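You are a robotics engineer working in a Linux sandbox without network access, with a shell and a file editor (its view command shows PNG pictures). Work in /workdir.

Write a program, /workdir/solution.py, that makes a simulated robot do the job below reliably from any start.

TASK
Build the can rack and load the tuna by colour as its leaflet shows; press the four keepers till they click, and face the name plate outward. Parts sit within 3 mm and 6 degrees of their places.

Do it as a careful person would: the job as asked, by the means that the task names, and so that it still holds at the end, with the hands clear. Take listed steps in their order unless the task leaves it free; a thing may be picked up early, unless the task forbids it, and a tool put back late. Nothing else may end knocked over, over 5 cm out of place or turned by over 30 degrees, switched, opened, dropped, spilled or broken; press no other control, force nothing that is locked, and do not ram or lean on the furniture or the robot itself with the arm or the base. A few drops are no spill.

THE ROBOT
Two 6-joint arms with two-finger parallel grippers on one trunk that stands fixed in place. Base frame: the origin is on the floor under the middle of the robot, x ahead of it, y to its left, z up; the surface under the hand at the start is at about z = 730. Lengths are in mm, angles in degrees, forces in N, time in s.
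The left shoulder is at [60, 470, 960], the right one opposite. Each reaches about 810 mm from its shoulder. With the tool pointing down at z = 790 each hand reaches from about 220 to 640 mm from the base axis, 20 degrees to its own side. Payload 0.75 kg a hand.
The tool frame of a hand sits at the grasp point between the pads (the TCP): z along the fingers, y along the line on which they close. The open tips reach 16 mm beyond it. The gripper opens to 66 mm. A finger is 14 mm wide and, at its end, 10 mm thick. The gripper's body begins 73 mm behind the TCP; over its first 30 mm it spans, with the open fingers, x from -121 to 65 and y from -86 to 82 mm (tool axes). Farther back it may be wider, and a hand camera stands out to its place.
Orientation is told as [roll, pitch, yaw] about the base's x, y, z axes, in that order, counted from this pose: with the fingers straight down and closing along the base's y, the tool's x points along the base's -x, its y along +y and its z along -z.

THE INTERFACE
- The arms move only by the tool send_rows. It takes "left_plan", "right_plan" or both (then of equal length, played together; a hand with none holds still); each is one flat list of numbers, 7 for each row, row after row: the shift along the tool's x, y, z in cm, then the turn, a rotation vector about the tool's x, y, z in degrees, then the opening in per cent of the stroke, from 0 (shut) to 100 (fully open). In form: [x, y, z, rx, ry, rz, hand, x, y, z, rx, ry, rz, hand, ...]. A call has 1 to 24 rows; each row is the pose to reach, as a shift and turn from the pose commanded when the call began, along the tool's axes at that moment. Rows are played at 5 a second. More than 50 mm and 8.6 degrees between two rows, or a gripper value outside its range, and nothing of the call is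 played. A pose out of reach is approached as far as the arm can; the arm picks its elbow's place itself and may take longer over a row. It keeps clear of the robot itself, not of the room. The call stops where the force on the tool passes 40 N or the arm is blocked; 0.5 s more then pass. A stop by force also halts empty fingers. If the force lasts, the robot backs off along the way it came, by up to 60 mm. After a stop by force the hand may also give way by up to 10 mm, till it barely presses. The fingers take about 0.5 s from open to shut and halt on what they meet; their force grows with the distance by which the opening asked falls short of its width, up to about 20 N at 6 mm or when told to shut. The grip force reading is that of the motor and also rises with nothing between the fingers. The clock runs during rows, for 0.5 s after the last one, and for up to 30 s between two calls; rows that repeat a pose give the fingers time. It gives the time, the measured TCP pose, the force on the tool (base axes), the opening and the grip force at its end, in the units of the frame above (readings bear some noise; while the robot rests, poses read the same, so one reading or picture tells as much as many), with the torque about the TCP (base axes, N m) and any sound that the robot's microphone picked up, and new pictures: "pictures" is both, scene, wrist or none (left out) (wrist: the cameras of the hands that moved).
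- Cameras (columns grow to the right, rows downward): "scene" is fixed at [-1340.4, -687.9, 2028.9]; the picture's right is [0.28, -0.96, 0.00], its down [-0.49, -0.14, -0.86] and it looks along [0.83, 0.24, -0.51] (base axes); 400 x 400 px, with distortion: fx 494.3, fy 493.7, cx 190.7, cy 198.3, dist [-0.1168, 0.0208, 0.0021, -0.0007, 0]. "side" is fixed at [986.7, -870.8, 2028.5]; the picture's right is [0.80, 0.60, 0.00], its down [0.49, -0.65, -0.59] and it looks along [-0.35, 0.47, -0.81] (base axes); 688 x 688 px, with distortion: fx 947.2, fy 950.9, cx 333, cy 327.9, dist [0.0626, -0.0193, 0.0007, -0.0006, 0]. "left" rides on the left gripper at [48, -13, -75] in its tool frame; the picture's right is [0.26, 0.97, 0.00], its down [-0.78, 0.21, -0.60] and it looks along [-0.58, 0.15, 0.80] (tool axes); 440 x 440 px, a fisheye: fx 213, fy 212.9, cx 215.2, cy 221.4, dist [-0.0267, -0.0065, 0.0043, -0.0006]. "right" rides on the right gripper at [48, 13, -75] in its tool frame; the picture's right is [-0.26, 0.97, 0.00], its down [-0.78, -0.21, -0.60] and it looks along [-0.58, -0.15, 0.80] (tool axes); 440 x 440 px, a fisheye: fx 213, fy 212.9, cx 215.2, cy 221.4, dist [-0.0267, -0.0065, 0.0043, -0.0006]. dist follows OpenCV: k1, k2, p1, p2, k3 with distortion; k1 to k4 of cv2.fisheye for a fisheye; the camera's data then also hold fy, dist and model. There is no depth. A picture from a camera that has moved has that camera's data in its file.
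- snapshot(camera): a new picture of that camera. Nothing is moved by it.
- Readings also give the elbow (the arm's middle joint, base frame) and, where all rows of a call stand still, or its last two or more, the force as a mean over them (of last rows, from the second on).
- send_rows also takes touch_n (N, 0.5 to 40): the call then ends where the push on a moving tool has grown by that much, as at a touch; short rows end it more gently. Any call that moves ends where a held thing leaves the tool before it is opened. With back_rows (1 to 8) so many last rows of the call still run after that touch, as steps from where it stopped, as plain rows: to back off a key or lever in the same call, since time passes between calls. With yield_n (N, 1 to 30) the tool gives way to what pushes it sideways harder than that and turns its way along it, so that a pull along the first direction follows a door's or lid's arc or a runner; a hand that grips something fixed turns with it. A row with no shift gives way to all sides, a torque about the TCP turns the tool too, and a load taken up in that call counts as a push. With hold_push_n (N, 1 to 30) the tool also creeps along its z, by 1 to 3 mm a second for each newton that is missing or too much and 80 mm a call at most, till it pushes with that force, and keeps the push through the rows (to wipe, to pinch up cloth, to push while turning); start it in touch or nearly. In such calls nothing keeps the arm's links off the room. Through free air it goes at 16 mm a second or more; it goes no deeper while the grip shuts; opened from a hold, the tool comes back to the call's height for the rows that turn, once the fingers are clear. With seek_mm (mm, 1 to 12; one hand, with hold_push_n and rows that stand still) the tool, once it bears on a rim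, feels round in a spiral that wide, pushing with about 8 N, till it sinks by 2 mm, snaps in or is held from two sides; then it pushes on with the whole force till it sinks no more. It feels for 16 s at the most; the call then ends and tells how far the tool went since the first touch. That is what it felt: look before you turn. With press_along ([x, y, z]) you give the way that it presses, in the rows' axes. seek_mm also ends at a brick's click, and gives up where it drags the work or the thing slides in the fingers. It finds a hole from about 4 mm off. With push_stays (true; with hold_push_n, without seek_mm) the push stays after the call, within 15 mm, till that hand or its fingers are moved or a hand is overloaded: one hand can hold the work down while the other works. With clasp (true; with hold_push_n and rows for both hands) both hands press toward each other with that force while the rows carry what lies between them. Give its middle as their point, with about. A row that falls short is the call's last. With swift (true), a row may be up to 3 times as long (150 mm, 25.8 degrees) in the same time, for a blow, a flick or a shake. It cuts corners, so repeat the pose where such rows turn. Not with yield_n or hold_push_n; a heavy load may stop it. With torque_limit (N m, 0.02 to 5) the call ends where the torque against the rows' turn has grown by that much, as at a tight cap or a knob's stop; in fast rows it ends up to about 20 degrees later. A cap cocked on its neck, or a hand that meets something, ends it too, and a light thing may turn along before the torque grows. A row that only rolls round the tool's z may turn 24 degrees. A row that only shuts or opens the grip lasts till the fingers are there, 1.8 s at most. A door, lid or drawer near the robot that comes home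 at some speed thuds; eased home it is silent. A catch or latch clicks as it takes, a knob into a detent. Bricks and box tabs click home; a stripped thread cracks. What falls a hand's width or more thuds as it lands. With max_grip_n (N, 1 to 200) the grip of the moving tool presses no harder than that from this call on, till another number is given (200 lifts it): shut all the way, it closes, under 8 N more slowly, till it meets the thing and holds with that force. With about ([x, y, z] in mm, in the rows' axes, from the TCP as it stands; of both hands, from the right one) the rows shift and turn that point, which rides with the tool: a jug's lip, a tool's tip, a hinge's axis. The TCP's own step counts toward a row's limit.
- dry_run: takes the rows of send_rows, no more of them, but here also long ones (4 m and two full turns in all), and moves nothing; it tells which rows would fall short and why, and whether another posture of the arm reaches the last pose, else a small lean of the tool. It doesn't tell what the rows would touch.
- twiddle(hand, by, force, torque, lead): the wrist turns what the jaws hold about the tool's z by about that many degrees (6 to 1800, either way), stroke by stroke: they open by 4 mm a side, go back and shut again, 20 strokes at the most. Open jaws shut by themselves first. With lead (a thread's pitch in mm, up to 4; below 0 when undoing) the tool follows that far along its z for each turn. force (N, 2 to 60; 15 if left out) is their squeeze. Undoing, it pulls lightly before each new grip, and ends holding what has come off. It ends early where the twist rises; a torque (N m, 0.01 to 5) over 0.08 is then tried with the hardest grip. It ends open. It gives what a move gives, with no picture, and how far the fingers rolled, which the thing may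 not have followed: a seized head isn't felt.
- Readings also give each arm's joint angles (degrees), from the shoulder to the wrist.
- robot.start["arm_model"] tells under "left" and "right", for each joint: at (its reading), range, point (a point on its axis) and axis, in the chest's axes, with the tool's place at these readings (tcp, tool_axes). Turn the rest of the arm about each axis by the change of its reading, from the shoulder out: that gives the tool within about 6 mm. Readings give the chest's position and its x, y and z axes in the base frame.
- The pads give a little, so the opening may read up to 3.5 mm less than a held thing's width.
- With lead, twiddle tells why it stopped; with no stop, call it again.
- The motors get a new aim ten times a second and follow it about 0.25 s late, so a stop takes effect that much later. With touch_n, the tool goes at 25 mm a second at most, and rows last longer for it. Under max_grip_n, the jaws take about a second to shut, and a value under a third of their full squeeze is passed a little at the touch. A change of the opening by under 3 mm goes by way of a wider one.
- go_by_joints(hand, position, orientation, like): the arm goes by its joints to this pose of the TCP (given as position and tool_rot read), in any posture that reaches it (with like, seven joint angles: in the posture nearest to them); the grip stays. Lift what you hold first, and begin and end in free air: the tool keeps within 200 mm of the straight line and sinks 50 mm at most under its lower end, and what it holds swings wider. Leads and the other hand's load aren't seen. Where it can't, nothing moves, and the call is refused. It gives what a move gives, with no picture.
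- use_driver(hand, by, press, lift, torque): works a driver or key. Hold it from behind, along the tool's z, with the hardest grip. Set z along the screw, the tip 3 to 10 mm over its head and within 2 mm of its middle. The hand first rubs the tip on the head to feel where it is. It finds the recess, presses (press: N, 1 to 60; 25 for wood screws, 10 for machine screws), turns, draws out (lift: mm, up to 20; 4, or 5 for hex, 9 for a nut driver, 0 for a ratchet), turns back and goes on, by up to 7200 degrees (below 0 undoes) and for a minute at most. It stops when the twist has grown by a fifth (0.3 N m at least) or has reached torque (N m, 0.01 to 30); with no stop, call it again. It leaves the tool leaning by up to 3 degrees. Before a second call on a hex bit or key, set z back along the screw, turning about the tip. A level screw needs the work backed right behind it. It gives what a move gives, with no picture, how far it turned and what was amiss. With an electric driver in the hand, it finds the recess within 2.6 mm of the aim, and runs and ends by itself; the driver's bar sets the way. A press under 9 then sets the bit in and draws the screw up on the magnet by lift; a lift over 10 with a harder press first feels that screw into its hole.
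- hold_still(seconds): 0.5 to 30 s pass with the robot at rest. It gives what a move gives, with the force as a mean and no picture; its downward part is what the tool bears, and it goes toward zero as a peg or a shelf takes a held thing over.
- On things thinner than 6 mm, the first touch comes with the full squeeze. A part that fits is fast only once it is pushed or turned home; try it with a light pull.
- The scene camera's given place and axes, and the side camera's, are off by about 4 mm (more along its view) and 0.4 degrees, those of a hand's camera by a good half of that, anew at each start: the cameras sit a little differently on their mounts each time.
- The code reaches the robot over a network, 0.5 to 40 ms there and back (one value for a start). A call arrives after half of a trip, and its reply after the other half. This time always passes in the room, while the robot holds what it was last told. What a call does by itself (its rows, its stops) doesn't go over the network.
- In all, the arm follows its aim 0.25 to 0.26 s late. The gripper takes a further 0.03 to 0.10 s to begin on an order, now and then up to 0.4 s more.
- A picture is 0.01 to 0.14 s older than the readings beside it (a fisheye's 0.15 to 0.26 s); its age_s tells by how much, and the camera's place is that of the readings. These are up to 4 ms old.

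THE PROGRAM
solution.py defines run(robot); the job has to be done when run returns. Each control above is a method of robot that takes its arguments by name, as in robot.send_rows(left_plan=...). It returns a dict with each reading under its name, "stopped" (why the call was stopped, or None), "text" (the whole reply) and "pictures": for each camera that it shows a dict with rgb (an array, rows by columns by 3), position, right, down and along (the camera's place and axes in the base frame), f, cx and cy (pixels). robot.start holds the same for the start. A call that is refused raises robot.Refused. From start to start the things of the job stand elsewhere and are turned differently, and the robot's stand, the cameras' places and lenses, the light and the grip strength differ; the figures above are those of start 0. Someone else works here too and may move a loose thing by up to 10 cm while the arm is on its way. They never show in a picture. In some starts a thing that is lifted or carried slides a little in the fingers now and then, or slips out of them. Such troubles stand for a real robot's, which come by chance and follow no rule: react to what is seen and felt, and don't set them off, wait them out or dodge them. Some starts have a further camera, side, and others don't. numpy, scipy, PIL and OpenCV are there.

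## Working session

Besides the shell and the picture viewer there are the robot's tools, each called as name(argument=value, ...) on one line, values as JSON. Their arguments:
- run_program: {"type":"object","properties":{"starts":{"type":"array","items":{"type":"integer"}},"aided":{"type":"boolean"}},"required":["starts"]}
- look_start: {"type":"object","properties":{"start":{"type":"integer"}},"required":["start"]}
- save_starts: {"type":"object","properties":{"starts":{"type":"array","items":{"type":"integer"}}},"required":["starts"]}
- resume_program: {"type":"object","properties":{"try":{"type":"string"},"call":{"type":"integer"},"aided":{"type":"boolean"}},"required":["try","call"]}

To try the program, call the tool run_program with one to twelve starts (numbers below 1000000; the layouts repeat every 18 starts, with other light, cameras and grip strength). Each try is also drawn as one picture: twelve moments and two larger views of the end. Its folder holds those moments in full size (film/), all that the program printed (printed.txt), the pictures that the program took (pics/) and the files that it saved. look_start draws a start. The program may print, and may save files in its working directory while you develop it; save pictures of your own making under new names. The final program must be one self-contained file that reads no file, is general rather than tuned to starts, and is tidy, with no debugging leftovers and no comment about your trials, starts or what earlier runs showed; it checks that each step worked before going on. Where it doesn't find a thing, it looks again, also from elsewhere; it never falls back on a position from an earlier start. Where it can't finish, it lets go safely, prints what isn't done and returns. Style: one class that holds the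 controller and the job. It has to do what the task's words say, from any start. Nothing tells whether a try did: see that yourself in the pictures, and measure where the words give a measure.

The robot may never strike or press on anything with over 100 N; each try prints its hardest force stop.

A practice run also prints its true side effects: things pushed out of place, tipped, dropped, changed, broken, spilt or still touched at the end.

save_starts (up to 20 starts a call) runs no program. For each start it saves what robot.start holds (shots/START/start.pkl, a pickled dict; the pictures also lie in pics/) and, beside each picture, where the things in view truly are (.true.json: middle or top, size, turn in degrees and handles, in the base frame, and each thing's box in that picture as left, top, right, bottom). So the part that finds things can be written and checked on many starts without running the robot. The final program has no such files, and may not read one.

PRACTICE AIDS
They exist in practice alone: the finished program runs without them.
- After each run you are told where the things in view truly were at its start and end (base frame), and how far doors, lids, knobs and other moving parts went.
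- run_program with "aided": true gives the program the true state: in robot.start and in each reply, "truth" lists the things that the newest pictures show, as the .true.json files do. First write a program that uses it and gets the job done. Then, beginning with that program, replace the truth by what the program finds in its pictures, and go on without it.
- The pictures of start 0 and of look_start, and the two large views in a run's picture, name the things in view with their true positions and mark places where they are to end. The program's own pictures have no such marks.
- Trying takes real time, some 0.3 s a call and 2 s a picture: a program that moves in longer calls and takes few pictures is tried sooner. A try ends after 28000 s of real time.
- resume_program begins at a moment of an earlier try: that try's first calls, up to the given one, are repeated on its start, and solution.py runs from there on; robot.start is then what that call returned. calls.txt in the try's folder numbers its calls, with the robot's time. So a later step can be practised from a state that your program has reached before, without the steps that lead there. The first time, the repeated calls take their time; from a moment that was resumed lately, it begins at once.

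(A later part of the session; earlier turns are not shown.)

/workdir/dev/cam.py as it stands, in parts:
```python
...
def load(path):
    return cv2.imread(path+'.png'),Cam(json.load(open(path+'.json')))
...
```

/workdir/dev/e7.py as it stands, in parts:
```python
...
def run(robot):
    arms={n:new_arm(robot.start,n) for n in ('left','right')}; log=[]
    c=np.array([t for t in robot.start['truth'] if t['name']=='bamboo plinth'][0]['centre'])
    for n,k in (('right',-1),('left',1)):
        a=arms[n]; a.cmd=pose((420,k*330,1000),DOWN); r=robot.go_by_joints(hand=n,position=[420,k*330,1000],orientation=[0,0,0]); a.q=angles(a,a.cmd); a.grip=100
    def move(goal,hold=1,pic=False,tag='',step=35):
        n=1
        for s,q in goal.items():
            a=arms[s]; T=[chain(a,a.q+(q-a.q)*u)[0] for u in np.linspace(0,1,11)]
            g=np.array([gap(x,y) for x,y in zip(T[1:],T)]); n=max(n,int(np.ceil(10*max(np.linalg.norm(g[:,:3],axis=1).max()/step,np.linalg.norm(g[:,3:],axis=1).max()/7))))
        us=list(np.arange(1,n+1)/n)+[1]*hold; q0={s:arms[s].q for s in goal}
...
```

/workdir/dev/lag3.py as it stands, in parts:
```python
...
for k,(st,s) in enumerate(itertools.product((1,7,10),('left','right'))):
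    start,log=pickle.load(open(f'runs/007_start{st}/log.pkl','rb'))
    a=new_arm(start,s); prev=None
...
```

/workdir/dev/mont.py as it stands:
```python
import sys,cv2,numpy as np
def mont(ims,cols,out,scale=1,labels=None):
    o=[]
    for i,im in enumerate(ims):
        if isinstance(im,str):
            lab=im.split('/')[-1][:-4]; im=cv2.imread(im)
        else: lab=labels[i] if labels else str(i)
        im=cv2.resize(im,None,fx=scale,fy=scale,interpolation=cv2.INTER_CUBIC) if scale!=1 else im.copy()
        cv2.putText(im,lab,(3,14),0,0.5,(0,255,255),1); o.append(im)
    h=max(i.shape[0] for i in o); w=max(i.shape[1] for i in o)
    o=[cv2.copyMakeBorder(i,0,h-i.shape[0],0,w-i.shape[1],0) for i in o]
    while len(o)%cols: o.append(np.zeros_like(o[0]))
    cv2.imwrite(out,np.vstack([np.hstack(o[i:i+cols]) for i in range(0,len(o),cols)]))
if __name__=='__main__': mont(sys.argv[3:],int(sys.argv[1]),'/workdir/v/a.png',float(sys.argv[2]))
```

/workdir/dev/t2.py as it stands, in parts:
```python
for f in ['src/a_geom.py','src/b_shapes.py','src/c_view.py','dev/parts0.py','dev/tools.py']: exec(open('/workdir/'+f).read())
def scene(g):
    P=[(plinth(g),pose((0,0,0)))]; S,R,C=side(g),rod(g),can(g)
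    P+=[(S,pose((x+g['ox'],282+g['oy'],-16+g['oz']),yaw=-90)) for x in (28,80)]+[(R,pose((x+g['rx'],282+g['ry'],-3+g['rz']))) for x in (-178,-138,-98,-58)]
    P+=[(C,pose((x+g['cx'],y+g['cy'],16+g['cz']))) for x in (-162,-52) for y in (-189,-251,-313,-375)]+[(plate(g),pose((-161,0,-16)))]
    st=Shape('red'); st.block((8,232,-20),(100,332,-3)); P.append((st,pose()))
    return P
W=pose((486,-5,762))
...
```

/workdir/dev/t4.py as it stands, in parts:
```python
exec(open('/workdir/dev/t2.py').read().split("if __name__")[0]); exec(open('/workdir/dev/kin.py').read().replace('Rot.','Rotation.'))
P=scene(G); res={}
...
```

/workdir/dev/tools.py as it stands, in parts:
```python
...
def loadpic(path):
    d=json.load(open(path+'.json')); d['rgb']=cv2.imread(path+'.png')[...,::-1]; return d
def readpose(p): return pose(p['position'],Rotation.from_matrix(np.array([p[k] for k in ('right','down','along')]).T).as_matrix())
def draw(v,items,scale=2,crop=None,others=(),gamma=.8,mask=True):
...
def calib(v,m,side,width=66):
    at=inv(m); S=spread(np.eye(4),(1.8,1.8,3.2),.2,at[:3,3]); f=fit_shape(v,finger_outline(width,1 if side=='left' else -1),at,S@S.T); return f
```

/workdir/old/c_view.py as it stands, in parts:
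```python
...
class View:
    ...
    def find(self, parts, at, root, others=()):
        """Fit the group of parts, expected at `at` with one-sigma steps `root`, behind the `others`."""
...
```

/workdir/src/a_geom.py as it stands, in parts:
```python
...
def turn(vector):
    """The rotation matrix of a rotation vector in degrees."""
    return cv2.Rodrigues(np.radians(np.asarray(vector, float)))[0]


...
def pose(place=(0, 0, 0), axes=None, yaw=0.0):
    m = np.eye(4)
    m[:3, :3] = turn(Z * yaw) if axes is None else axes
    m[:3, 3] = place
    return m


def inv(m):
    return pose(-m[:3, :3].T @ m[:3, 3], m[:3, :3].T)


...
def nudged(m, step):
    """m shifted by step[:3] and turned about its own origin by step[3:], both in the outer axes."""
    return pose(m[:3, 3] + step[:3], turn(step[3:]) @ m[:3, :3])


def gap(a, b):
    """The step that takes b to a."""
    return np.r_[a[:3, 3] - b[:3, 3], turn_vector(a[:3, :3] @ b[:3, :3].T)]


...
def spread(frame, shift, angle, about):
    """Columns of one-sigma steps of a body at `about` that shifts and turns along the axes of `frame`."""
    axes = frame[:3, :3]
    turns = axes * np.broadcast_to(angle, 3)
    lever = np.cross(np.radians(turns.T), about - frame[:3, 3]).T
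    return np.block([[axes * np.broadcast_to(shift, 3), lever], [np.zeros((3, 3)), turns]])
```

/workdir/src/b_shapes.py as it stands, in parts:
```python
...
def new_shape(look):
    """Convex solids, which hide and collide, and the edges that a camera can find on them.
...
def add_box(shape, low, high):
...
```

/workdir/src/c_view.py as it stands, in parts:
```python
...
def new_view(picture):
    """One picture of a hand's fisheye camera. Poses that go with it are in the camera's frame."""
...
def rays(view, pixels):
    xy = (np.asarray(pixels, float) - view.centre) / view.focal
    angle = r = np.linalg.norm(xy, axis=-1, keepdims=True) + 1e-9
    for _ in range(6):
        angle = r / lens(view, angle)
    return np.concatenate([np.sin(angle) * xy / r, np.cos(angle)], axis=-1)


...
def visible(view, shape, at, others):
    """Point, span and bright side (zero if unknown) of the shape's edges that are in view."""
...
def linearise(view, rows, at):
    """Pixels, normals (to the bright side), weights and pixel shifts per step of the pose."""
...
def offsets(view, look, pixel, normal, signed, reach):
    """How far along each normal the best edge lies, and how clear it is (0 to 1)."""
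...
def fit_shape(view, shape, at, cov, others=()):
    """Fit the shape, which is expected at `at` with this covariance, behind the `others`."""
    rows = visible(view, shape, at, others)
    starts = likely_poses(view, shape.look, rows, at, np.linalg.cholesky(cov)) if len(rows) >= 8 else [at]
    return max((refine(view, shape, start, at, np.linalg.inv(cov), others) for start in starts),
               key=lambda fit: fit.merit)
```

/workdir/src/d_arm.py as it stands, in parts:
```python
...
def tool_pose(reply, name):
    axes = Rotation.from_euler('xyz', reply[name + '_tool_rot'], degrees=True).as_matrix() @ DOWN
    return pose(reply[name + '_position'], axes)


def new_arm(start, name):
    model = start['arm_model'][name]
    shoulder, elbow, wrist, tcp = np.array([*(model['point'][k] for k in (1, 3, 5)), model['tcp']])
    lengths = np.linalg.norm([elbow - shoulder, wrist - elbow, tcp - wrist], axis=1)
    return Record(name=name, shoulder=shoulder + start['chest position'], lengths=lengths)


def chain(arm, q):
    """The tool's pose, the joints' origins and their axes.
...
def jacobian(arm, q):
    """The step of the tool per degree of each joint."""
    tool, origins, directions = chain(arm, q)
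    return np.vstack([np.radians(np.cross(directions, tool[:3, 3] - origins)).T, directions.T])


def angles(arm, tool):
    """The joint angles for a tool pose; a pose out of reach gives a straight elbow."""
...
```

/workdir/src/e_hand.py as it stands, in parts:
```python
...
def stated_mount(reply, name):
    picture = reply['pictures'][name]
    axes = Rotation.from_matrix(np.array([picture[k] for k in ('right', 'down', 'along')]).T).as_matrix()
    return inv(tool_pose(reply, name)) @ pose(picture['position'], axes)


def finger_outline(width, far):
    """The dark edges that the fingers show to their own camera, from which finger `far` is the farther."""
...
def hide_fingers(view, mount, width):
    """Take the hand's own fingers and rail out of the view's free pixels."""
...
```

View /workdir/v/a.png

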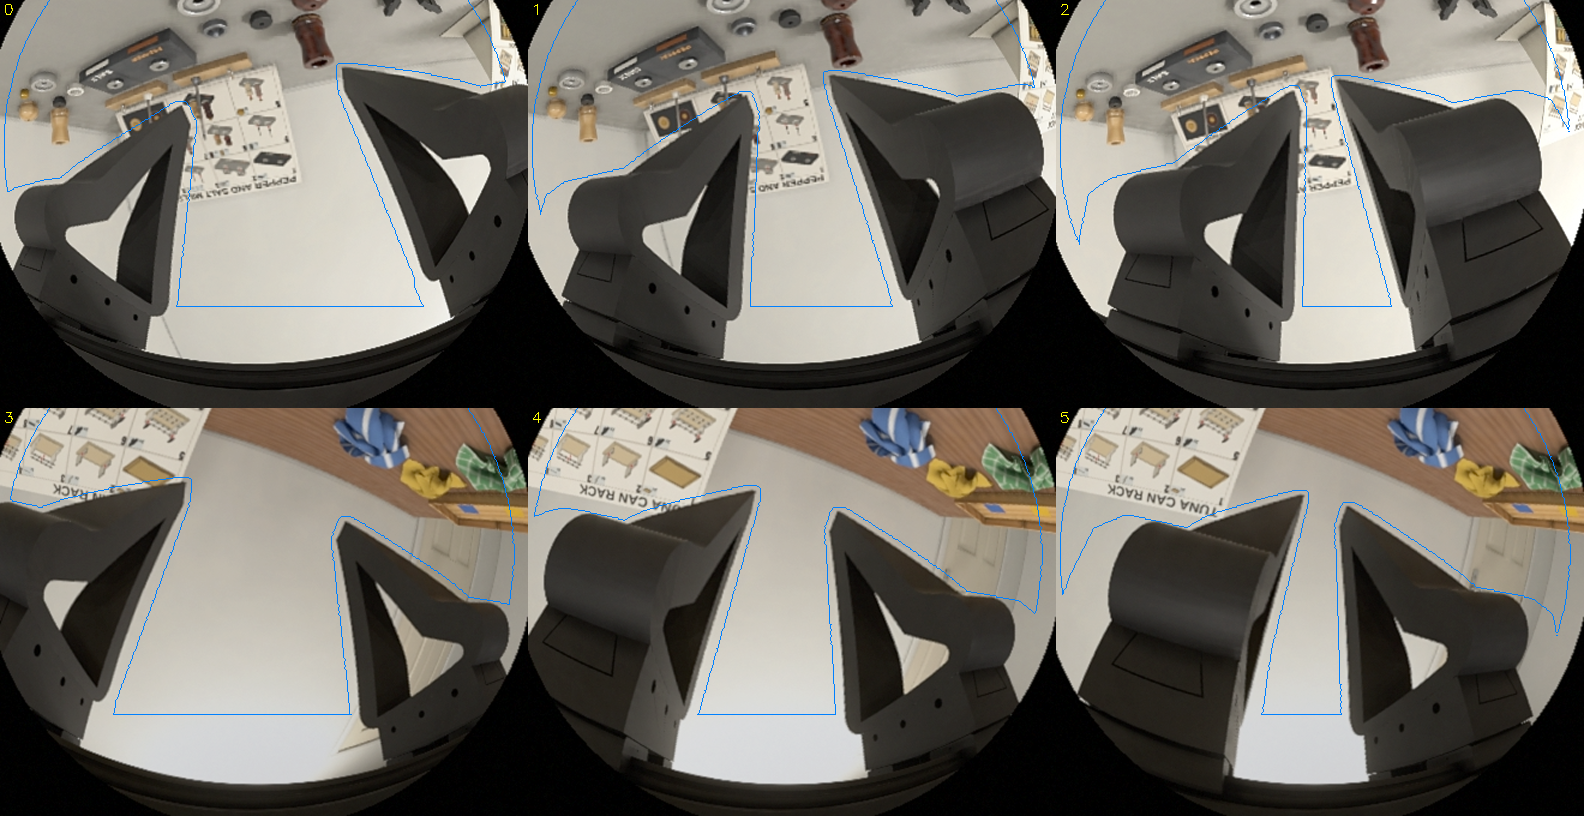

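```bash
cd /workdir && cat > dev/f4.py <<'E'
exec(open('/workdir/dev/tools.py').read())
M=pickle.load(open('dev/mounts.pkl','rb'))
for st in (0,1,2,3,10,15):
    s=pickle.load(open(f'shots/{st}/start.pkl','rb'))
    for side in ('left','right'):
        v=new_view(s['pictures'][side]); m=stated_mount(s,side); f=calib(v,m,side); print(st,side,gap(inv(f.at),m),gap(inv(M[st,side]),m),'%.2f'%f.share)
        if st in (1,10,15):
            start,log,fl=pickle.load(open(f'runs/006_start{st}/log.pkl','rb'))
            for r in [start]+fl[5*(side=='left'):][:3]:
                f=calib(new_view(r['pictures'][side]),m,side,r[side+'_width']); print('      ',gap(inv(f.at),m),'%.2f'%f.share)
E
python3 dev/f4.py
```

```text
0 left [ 3.97  1.4  -4.4  -0.07  0.04 -0.18] [-0.51 -0.1   5.32  0.1   0.05  0.13] 0.93
0 right [ 0.06 -1.07 -5.33  0.03 -0.01  0.02] [ 0.09 -1.07 -5.35  0.03 -0.02  0.02] 0.96
1 left [ 0.21 -0.42 -0.08 -0.07  0.05 -0.02] [ 0.11 -0.73 -0.07 -0.21  0.15 -0.13] 1.00
       [ 0.21 -0.42 -0.08 -0.07  0.05 -0.02] 1.00
       [ 0.17 -0.51 -0.08 -0.09  0.09 -0.05] 1.00
       [ 0.14 -0.47 -0.06 -0.1   0.12 -0.02] 1.00
       [ 0.07 -0.45 -0.03 -0.09  0.15 -0.01] 1.00
1 right [ 1.58  1.89 -3.43 -0.03  0.01 -0.02] [ 1.59  2.05 -3.47  0.04  0.07  0.03] 0.98
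       [ 1.58  1.9  -3.43 -0.03  0.02 -0.02] 0.98
       [ 1.57  1.91 -3.42 -0.    0.04 -0.04] 0.98
       [ 1.63  1.98 -3.5  -0.    0.05 -0.01] 0.95
       [ 1.61  1.96 -3.5  -0.01  0.05 -0.02] 0.95
2 left [ 5.11 -1.18 -6.94 -0.04  0.08 -0.07] [ 2.92  2.29  0.36 -0.15  0.16  0.69] 0.95
2 right [ 0.01 -1.23 -1.2  -0.09  0.06  0.09] [ 0.03 -1.26 -1.28 -0.15  0.07  0.11] 0.96
3 left [ 1.03  2.11  3.74  0.02 -0.03 -0.07] [ 1.14  2.06  3.84  0.01 -0.13 -0.09] 0.98
3 right [ 5.01 -1.78 -3.41  0.09  0.13 -0.03] [ 0.    0.15  5.38  0.02  0.09 -0.09] 0.98
10 left [-0.23 -2.52  0.55 -0.07 -0.01  0.05] [-0.27 -2.65  0.58 -0.17  0.03  0.01] 0.92
       [-0.35 -2.45  0.64 -0.06  0.03  0.08] 0.92
       [-0.39 -2.44  0.66 -0.07  0.06  0.08] 1.00
       [-0.15 -2.59  0.44 -0.08  0.01  0.02] 1.00
       [-0.36 -2.48  0.55 -0.06  0.09  0.06] 1.00
10 right [-1.55 -3.73 -2.57  0.08 -0.13 -0.14] [-1.26 -3.94 -2.51  0.01 -0.33 -0.25] 0.96
       [-1.55 -3.73 -2.57  0.08 -0.13 -0.14] 0.96
       [-1.54 -3.68 -2.55  0.09 -0.13 -0.11] 0.95
       [-1.41 -3.56 -2.7   0.06 -0.14  0.01] 0.95
       [-1.53 -3.63 -2.73  0.07 -0.1  -0.02] 0.97
15 left [-0.44  1.59  2.28 -0.09  0.08 -0.13] [-0.69  1.04  2.25 -0.28  0.33 -0.4 ] 0.93
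       [-0.38  1.55  2.24 -0.08  0.07 -0.15] 0.94
       [-0.45  1.56  2.24 -0.09  0.12 -0.13] 0.97
       [-0.55  1.68  2.32 -0.09  0.18 -0.03] 0.96
       [-0.58  1.72  2.31 -0.08  0.18  0.  ] 0.95
15 right [-1.1  -2.66  0.88  0.06 -0.01 -0.07] [-0.93 -2.72  0.8   0.04 -0.08 -0.12] 0.94
       [-1.04 -2.64  0.76  0.05 -0.02 -0.07] 0.94
       [-1.02 -2.64  0.79  0.08 -0.02 -0.07] 0.95
       [-0.87 -2.56  0.63  0.05 -0.05 -0.02] 0.96
       [-1.22 -2.73  0.8   0.03  0.07 -0.08] 0.97
```

```bash
cd /workdir
cat > dev/k1.py <<'E'
exec(open('/workdir/dev/tools.py').read())
K=dict(L=34.,W=6.,H=10.,cl=11.,ci=6.3,co=8.8,ct=9.,cb=-14.)
def keeper(g):
    s=new_shape('dark'); add_box(s,(-g['L'],-g['W'],0),(g['L'],g['W'],g['H']))
    add_box(s,(-g['cl'],g['ci'],g['cb']),(g['cl'],g['co'],g['ct'])); add_box(s,(-g['cl'],-g['co'],g['cb']),(g['cl'],-g['ci'],g['ct'])); return s
s=pickle.load(open('shots/1/start.pkl','rb')); m0=stated_mount(s,'right'); m=inv(calib(new_view(s['pictures']['right']),m0,'right').at)
groups=[('007 009 013 016 020',(140+25,140),turn(X*90),730+9),('026 028 032 036 039',(135,140),np.eye(3),742+14)]
obs=[]; W=[]
for gi,(names,px,R,z) in enumerate(groups):
    vs=[]
    for n in names.split():
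        n=[f for f in glob.glob('runs/005_start1/pics/%s*right.png'%n[:2]) if abs(int(f.split('/')[-1][:3])-int(n))<=1][0]
        p=loadpic(n[:-4]); v=new_view(p); hide_fingers(v,m,66); vs.append((v,readpose(p)@inv(m0)@m))
    v,cam=vs[0]; pix=np.array([(120+178/2,40+195/2),(120+133/2,40+195/2)][gi]); d=cam[:3,:3]@rays(v,pix); P=cam[:3,3]+d*(z-cam[2,3])/d[2]
    best=None
    for yaw in range(0,360,15):
        at=inv(cam)@pose(P,turn(Z*yaw)@R); S=spread(pose(at[:3,3],at[:3,:3]@R.T),5,(2,2,8),at[:3,3]); f=fit_shape(v,keeper(K),at,S@S.T)
        if best is None or f.share>best.share: best=f
    w=cam@best.at
    for v,cam in vs:
        at=inv(cam)@w; S=spread(at,4,3,at[:3,3]); f=fit_shape(v,keeper(K),at,S@S.T); obs.append([v,f.at,gi,cam]); print(gi,'%.2f'%f.share,(cam@f.at)[:3,3])
keys=[k for k in K if k!='W']; nk=len(keys)
def pts(g,ref):
    s=keeper(g); return s
for it,reach in enumerate((4,4,3,3,2,2,2,2)):
    H=np.zeros((nk+6*len(obs),)*2); g=np.zeros(len(H)); sh=keeper(K)
    for i,(v,at,gi,cam) in enumerate(obs):
        rows=visible(v,sh,at,()); px,n,wt,jac=linearise(v,rows,at); sg=rows[:,2].any(axis=1); miss,clear=offsets(v,'dark',px,n,sg,reach)
        J=np.zeros((len(px),len(H))); J[:,nk+6*i:nk+6*i+6]=np.einsum('ni,nij->nj',n,jac); P=rows[:,0]; A=np.abs(P); S=np.sign(P); cheek=A[:,1]>K['W']+.01
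        eq=lambda a,b:np.abs(a-b)<1e-6
        D=dict(L=(~cheek&eq(A[:,0],K['L']))[:,None]*S*X,H=(~cheek&eq(P[:,2],K['H']))[:,None]*Z,cl=(cheek&eq(A[:,0],K['cl']))[:,None]*S*X,ci=(cheek&eq(A[:,1],K['ci']))[:,None]*S*Y,co=(cheek&eq(A[:,1],K['co']))[:,None]*S*Y,ct=(cheek&eq(P[:,2],K['ct']))[:,None]*Z,cb=(cheek&eq(P[:,2],K['cb']))[:,None]*Z)
        for j,k in enumerate(keys): J[:,j]=(J[:,nk+6*i:nk+6*i+3]*(D[k]@at[:3,:3].T)).sum(1)
        w=wt*np.where(sg,1,.4)*clear/(1+(miss/(.4*reach))**2)**2; H+=J.T@(w[:,None]*J); g+=J.T@(w*miss)
    H+=np.eye(len(H))*.05; d=np.linalg.solve(H,g)
    for j,k in enumerate(keys): K[k]+=d[j]
    K['ci']=max(K['ci'],6.05)
    for i,o in enumerate(obs): o[1]=nudged(o[1],d[nk+6*i:nk+6*i+6])
print({k:round(float(x),2) for k,x in K.items()})
for v,at,gi,cam in obs: print((cam@at)[:3,3],end=' ')
ims=[draw(v,[(keeper(K),at)],3,(40,220,120,300),mask=False,gamma=.6) for v,at,gi,cam in obs]
ims=[ims[i] for i in (1,2,4,6,7,9)]+[cv2.resize(cv2.imread(f)[20:290,80:350],None,fx=2,fy=2) for f in ('runs/005_start1/pics/107_left.png','runs/005_start1/pics/110_left.png') if os.path.exists(f)]
mont(ims,3,'v/a.png')
E
python3 dev/k1.py; ls runs/005_start1/pics | grep -E '^(10|11).*png'
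```

```text
0 0.46 [ 592.08 -437.72  734.88]
0 0.49 [ 590.66 -430.79  735.35]
0 0.33 [ 589.96 -430.87  734.64]
0 0.41 [ 591.14 -434.29  734.31]
0 0.59 [ 594.51 -433.97  738.23]
1 0.55 [ 529.11 -348.66  754.99]
1 0.58 [ 528.04 -346.76  753.81]
1 0.52 [ 525.33 -342.78  748.99]
1 0.56 [ 526.92 -347.74  752.85]
1 0.64 [ 532.01 -346.37  754.92]
{'L': 33.7, 'W': 6.0, 'H': 10.68, 'cl': 10.92, 'ci': 6.13, 'co': 9.17, 'ct': 10.9, 'cb': -11.86}
[ 592.01 -438.92  735.85] [ 589.66 -432.25  737.24] [ 589.11 -432.97  736.91] [ 590.6  -435.29  736.79] [ 594.45 -434.53  738.11] [ 528.4  -348.41  756.15] [ 527.93 -346.94  753.25] [ 525.84 -341.68  744.98] [ 526.63 -347.67  753.36] [ 531.93 -346.35  754.79] 103_left.png
107_left.png
110_left.png
117_right.png
```

View /workdir/v/a.png

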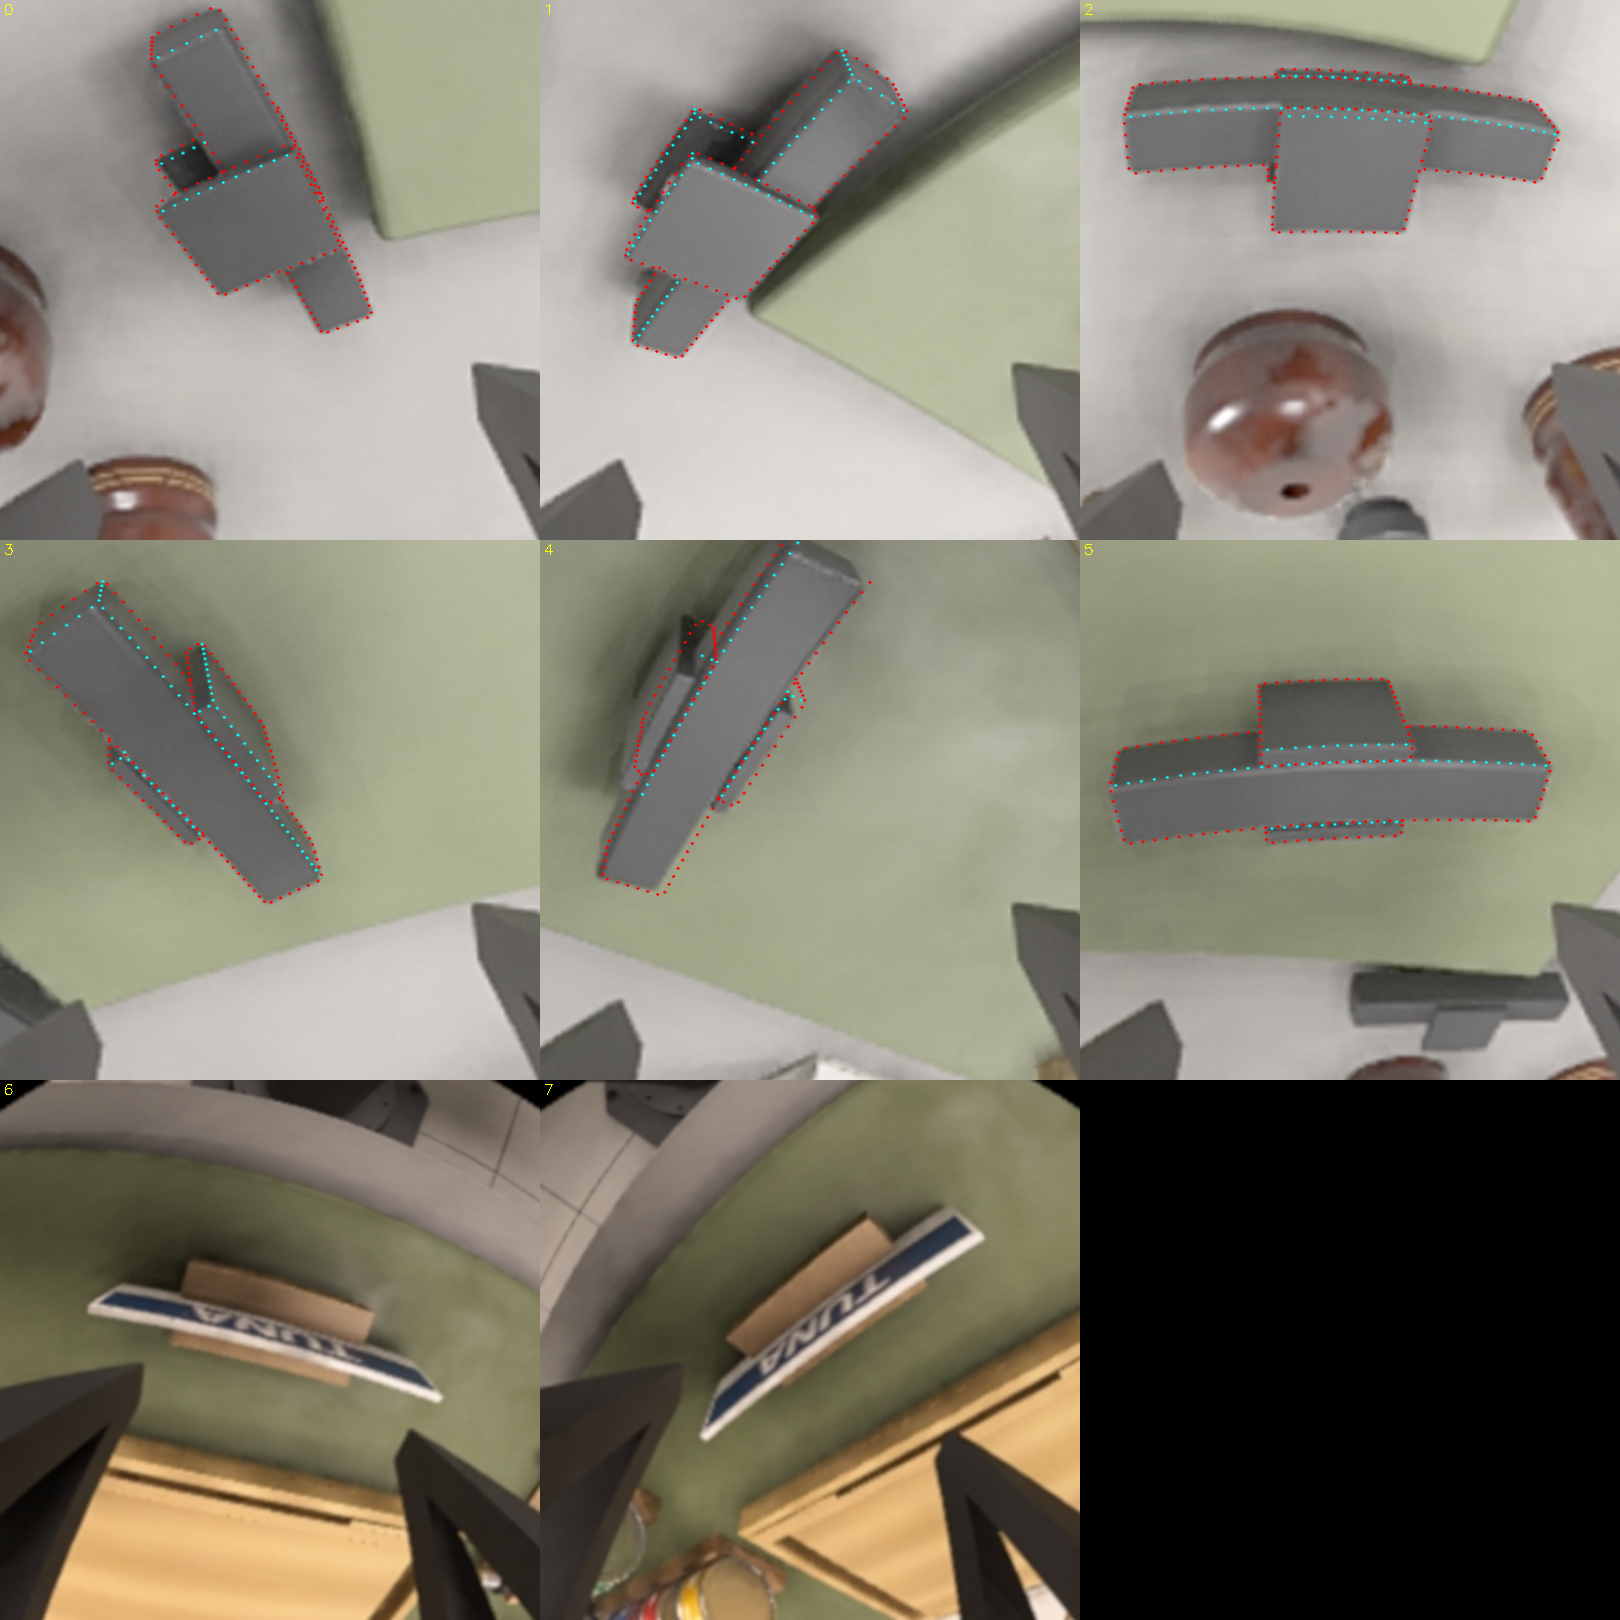

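```bash
cd /workdir
cat > dev/h1.py <<'E'
exec(open('/workdir/dev/tools.py').read())
O={}
for f in ['src/a_geom.py','old/b_shapes.py','old/c_view.py','dev/parts0.py']: exec(open('/workdir/'+f).read(),O)
src=open('dev/t2.py').read(); exec(src[src.index('def scene'):src.index('W=pose')],O); P=O['scene'](O['G'])
out=[]
for st in (1,7,10):
    start,log=pickle.load(open(f'runs/007_start{st}/log.pkl','rb')); c=[t for t in start['truth'] if t['name']=='bamboo plinth'][0]['centre']; W=pose(np.add(c,(0,0,10)))
    for s in ('left','right'):
        a=new_arm(start,s); m=inv(calib(new_view(start['pictures'][s]),stated_mount(start,s),s).at); n=0
        for tag,qc,r in log:
            if tag!='big': continue
            nv=new_view(r['pictures'][s]); hide_fingers(nv,m,66); v=O['View'](r['pictures'][s]); v.free=nv.free
            T=tool_pose(r,s); at=inv(T@m)@W
            f=v.find(P,at,spread(inv(m),5,2.5,at[:3,3]))
            f=v.find(P,f.at,spread(inv(m),1.5,.7,at[:3,3]))
            if f.share>.55 and f.seen>700: out.append((st,s,angles(a,T),angles(a,T)-qc[s],T,W@inv(f.at)@inv(m),f.share,f.seen)); n+=1
        print(st,s,n,flush=True)
pickle.dump(out,open('dev/hid2.pkl','wb'))
E
time python3 dev/h1.py; cat > dev/h2.py <<'E'
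exec(open('/workdir/dev/tools.py').read())
D=pickle.load(open('dev/hid2.pkl','rb')); start=pickle.load(open('shots/1/start.pkl','rb'))
def levers(a,q):
    T,o,d=chain(a,q); return np.cross(d,np.array([o[0],o[4],o[4],T[:3,3],T[:3,3],T[:3,3]])-o)@-Z/1000
for st,s in sorted({d[:2] for d in D}):
    a=new_arm(start,s); dd=[d for d in D if d[:2]==(st,s)]; e=np.array([gap(d[5],d[4]) for d in dd]); Wt=np.array([1,1,1,4,4,4])
    for name,feat in (('off',lambda d:jacobian(a,d[2])),('off+tcp',lambda d:np.c_[jacobian(a,d[2]),np.vstack([d[4][:3,:3],np.zeros((3,3))])]),('off+sag',lambda d:np.c_[jacobian(a,d[2]),(jacobian(a,d[2])*levers(a,d[2]))[:,[1,3,4]]]),
         ('off+sag+tcp',lambda d:np.c_[jacobian(a,d[2]),(jacobian(a,d[2])*levers(a,d[2]))[:,[1,3,4]],np.vstack([d[4][:3,:3],np.zeros((3,3))])])):
        A=np.array([feat(d) for d in dd]); w=np.ones(len(dd))
        for _ in range(5):
            B=(A*Wt[:,None]*w[:,None,None]).reshape(-1,A.shape[2]); x=np.linalg.solve(B.T@B+.01*np.eye(B.shape[1]),B.T@(e*Wt*w[:,None]).ravel()); r=e-A@x; w=1/np.maximum(1,np.linalg.norm(r*Wt,axis=1)/4)
        print(st,s,'%-12s'%name,1.48*np.median(np.abs(r),0),x)
E
python3 dev/h2.py
```

```text
1 left 16
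1 right 15
7 left 16
7 right 15
10 left 16
10 right 15
1 left off          [0.36 0.6  0.38 0.13 0.06 0.09] [-0.16  0.57 -0.78  0.64  0.87 -2.01]
1 left off+tcp      [0.43 0.47 0.32 0.1  0.05 0.1 ] [-0.16  0.43 -0.74  0.64  0.95 -2.02 -0.27  0.03  1.  ]
1 left off+sag      [0.42 0.59 0.34 0.13 0.07 0.1 ] [-0.15  0.87 -0.78  0.64  0.86 -2.01 -0.66 -0.46  0.25]
1 left off+sag+tcp  [0.39 0.5  0.27 0.1  0.03 0.12] [-0.17  0.66 -0.76  0.64  0.95 -2.02 -0.55  0.91  0.95 -0.28  0.08  1.21]
1 right off          [0.72 1.28 0.87 0.16 0.07 0.15] [-0.35 -0.67  1.2   1.71 -2.1  -0.05]
1 right off+tcp      [0.68 1.06 0.91 0.11 0.07 0.15] [-0.41 -0.8   1.12  1.71 -1.92 -0.1  -0.04  0.73  1.61]
1 right off+sag      [0.63 1.25 0.5  0.16 0.08 0.15] [-0.35 -1.32  1.21  1.71 -2.12 -0.05  1.43  0.17  0.7 ]
1 right off+sag+tcp  [0.56 1.07 0.49 0.17 0.05 0.07] [-0.42 -1.64  1.11  1.74 -1.91 -0.1   1.68  1.86  2.19 -0.01  0.68  2.25]
7 left off          [0.38 0.24 0.44 0.09 0.11 0.11] [-0.11 -0.07  0.26  0.18 -0.59 -1.24]
7 left off+tcp      [0.36 0.39 0.29 0.08 0.09 0.11] [-0.12 -0.17  0.33  0.18 -0.57 -1.25 -0.31  0.21  0.69]
7 left off+sag      [0.35 0.29 0.35 0.09 0.1  0.13] [-0.11 -0.01  0.28  0.19 -0.56 -1.23 -0.13 -1.05 -1.9 ]
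7 left off+sag+tcp  [0.4  0.34 0.29 0.08 0.1  0.12] [-0.12 -0.19  0.33  0.18 -0.54 -1.24  0.05 -0.35 -1.48 -0.3   0.19  0.58]
7 right off          [0.55 0.47 0.29 0.21 0.29 0.22] [-1.14  0.22 -0.44  2.94  0.65  0.62]
7 right off+tcp      [0.73 0.68 0.41 0.22 0.31 0.23] [-1.15  0.1  -0.44  2.94  0.77  0.62 -0.23  0.06  1.13]
7 right off+sag      [0.51 0.47 0.31 0.25 0.26 0.22] [-1.14  0.13 -0.43  2.94  0.61  0.62  0.18 -1.34  1.18]
7 right off+sag+tcp  [0.68 0.62 0.32 0.21 0.27 0.26] [-1.15 -0.15 -0.46  2.95  0.78  0.62  0.41  0.3   2.29 -0.22  0.03  1.65]
10 left off          [0.49 1.22 0.22 0.08 0.12 0.06] [ 0.39 -0.65  1.08 -1.76 -1.64 -0.86]
10 left off+tcp      [0.37 0.66 0.33 0.06 0.1  0.07] [ 0.39 -0.86  1.06 -1.75 -1.44 -0.88 -0.18  0.24  1.96]
10 left off+sag      [0.53 1.12 0.26 0.07 0.1  0.06] [ 0.4  -0.95  1.09 -1.75 -1.68 -0.85  0.66 -2.18  1.15]
10 left off+sag+tcp  [0.43 0.65 0.32 0.1  0.05 0.07] [ 0.4  -1.34  1.06 -1.76 -1.47 -0.87  0.95  0.06  2.62 -0.19  0.2   2.3 ]
10 right off          [0.43 0.61 0.59 0.14 0.15 0.12] [ 0.23 -0.11  0.44 -0.25 -0.94  0.19]
10 right off+tcp      [0.34 0.38 0.69 0.14 0.14 0.11] [ 0.23 -0.28  0.46 -0.25 -0.8   0.19 -0.48  0.02  1.29]
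10 right off+sag      [0.5  0.39 0.31 0.11 0.15 0.16] [ 0.23 -0.51  0.46 -0.26 -0.96  0.18  0.85 -2.76  0.21]
10 right off+sag+tcp  [0.33 0.63 0.37 0.12 0.18 0.1 ] [ 0.23 -0.91  0.42 -0.26 -0.71  0.19  1.22 -0.37  1.52 -0.45  0.07  2.15]
real	3m25.080s
user	4m4.210s
sys	0m10.025s
```

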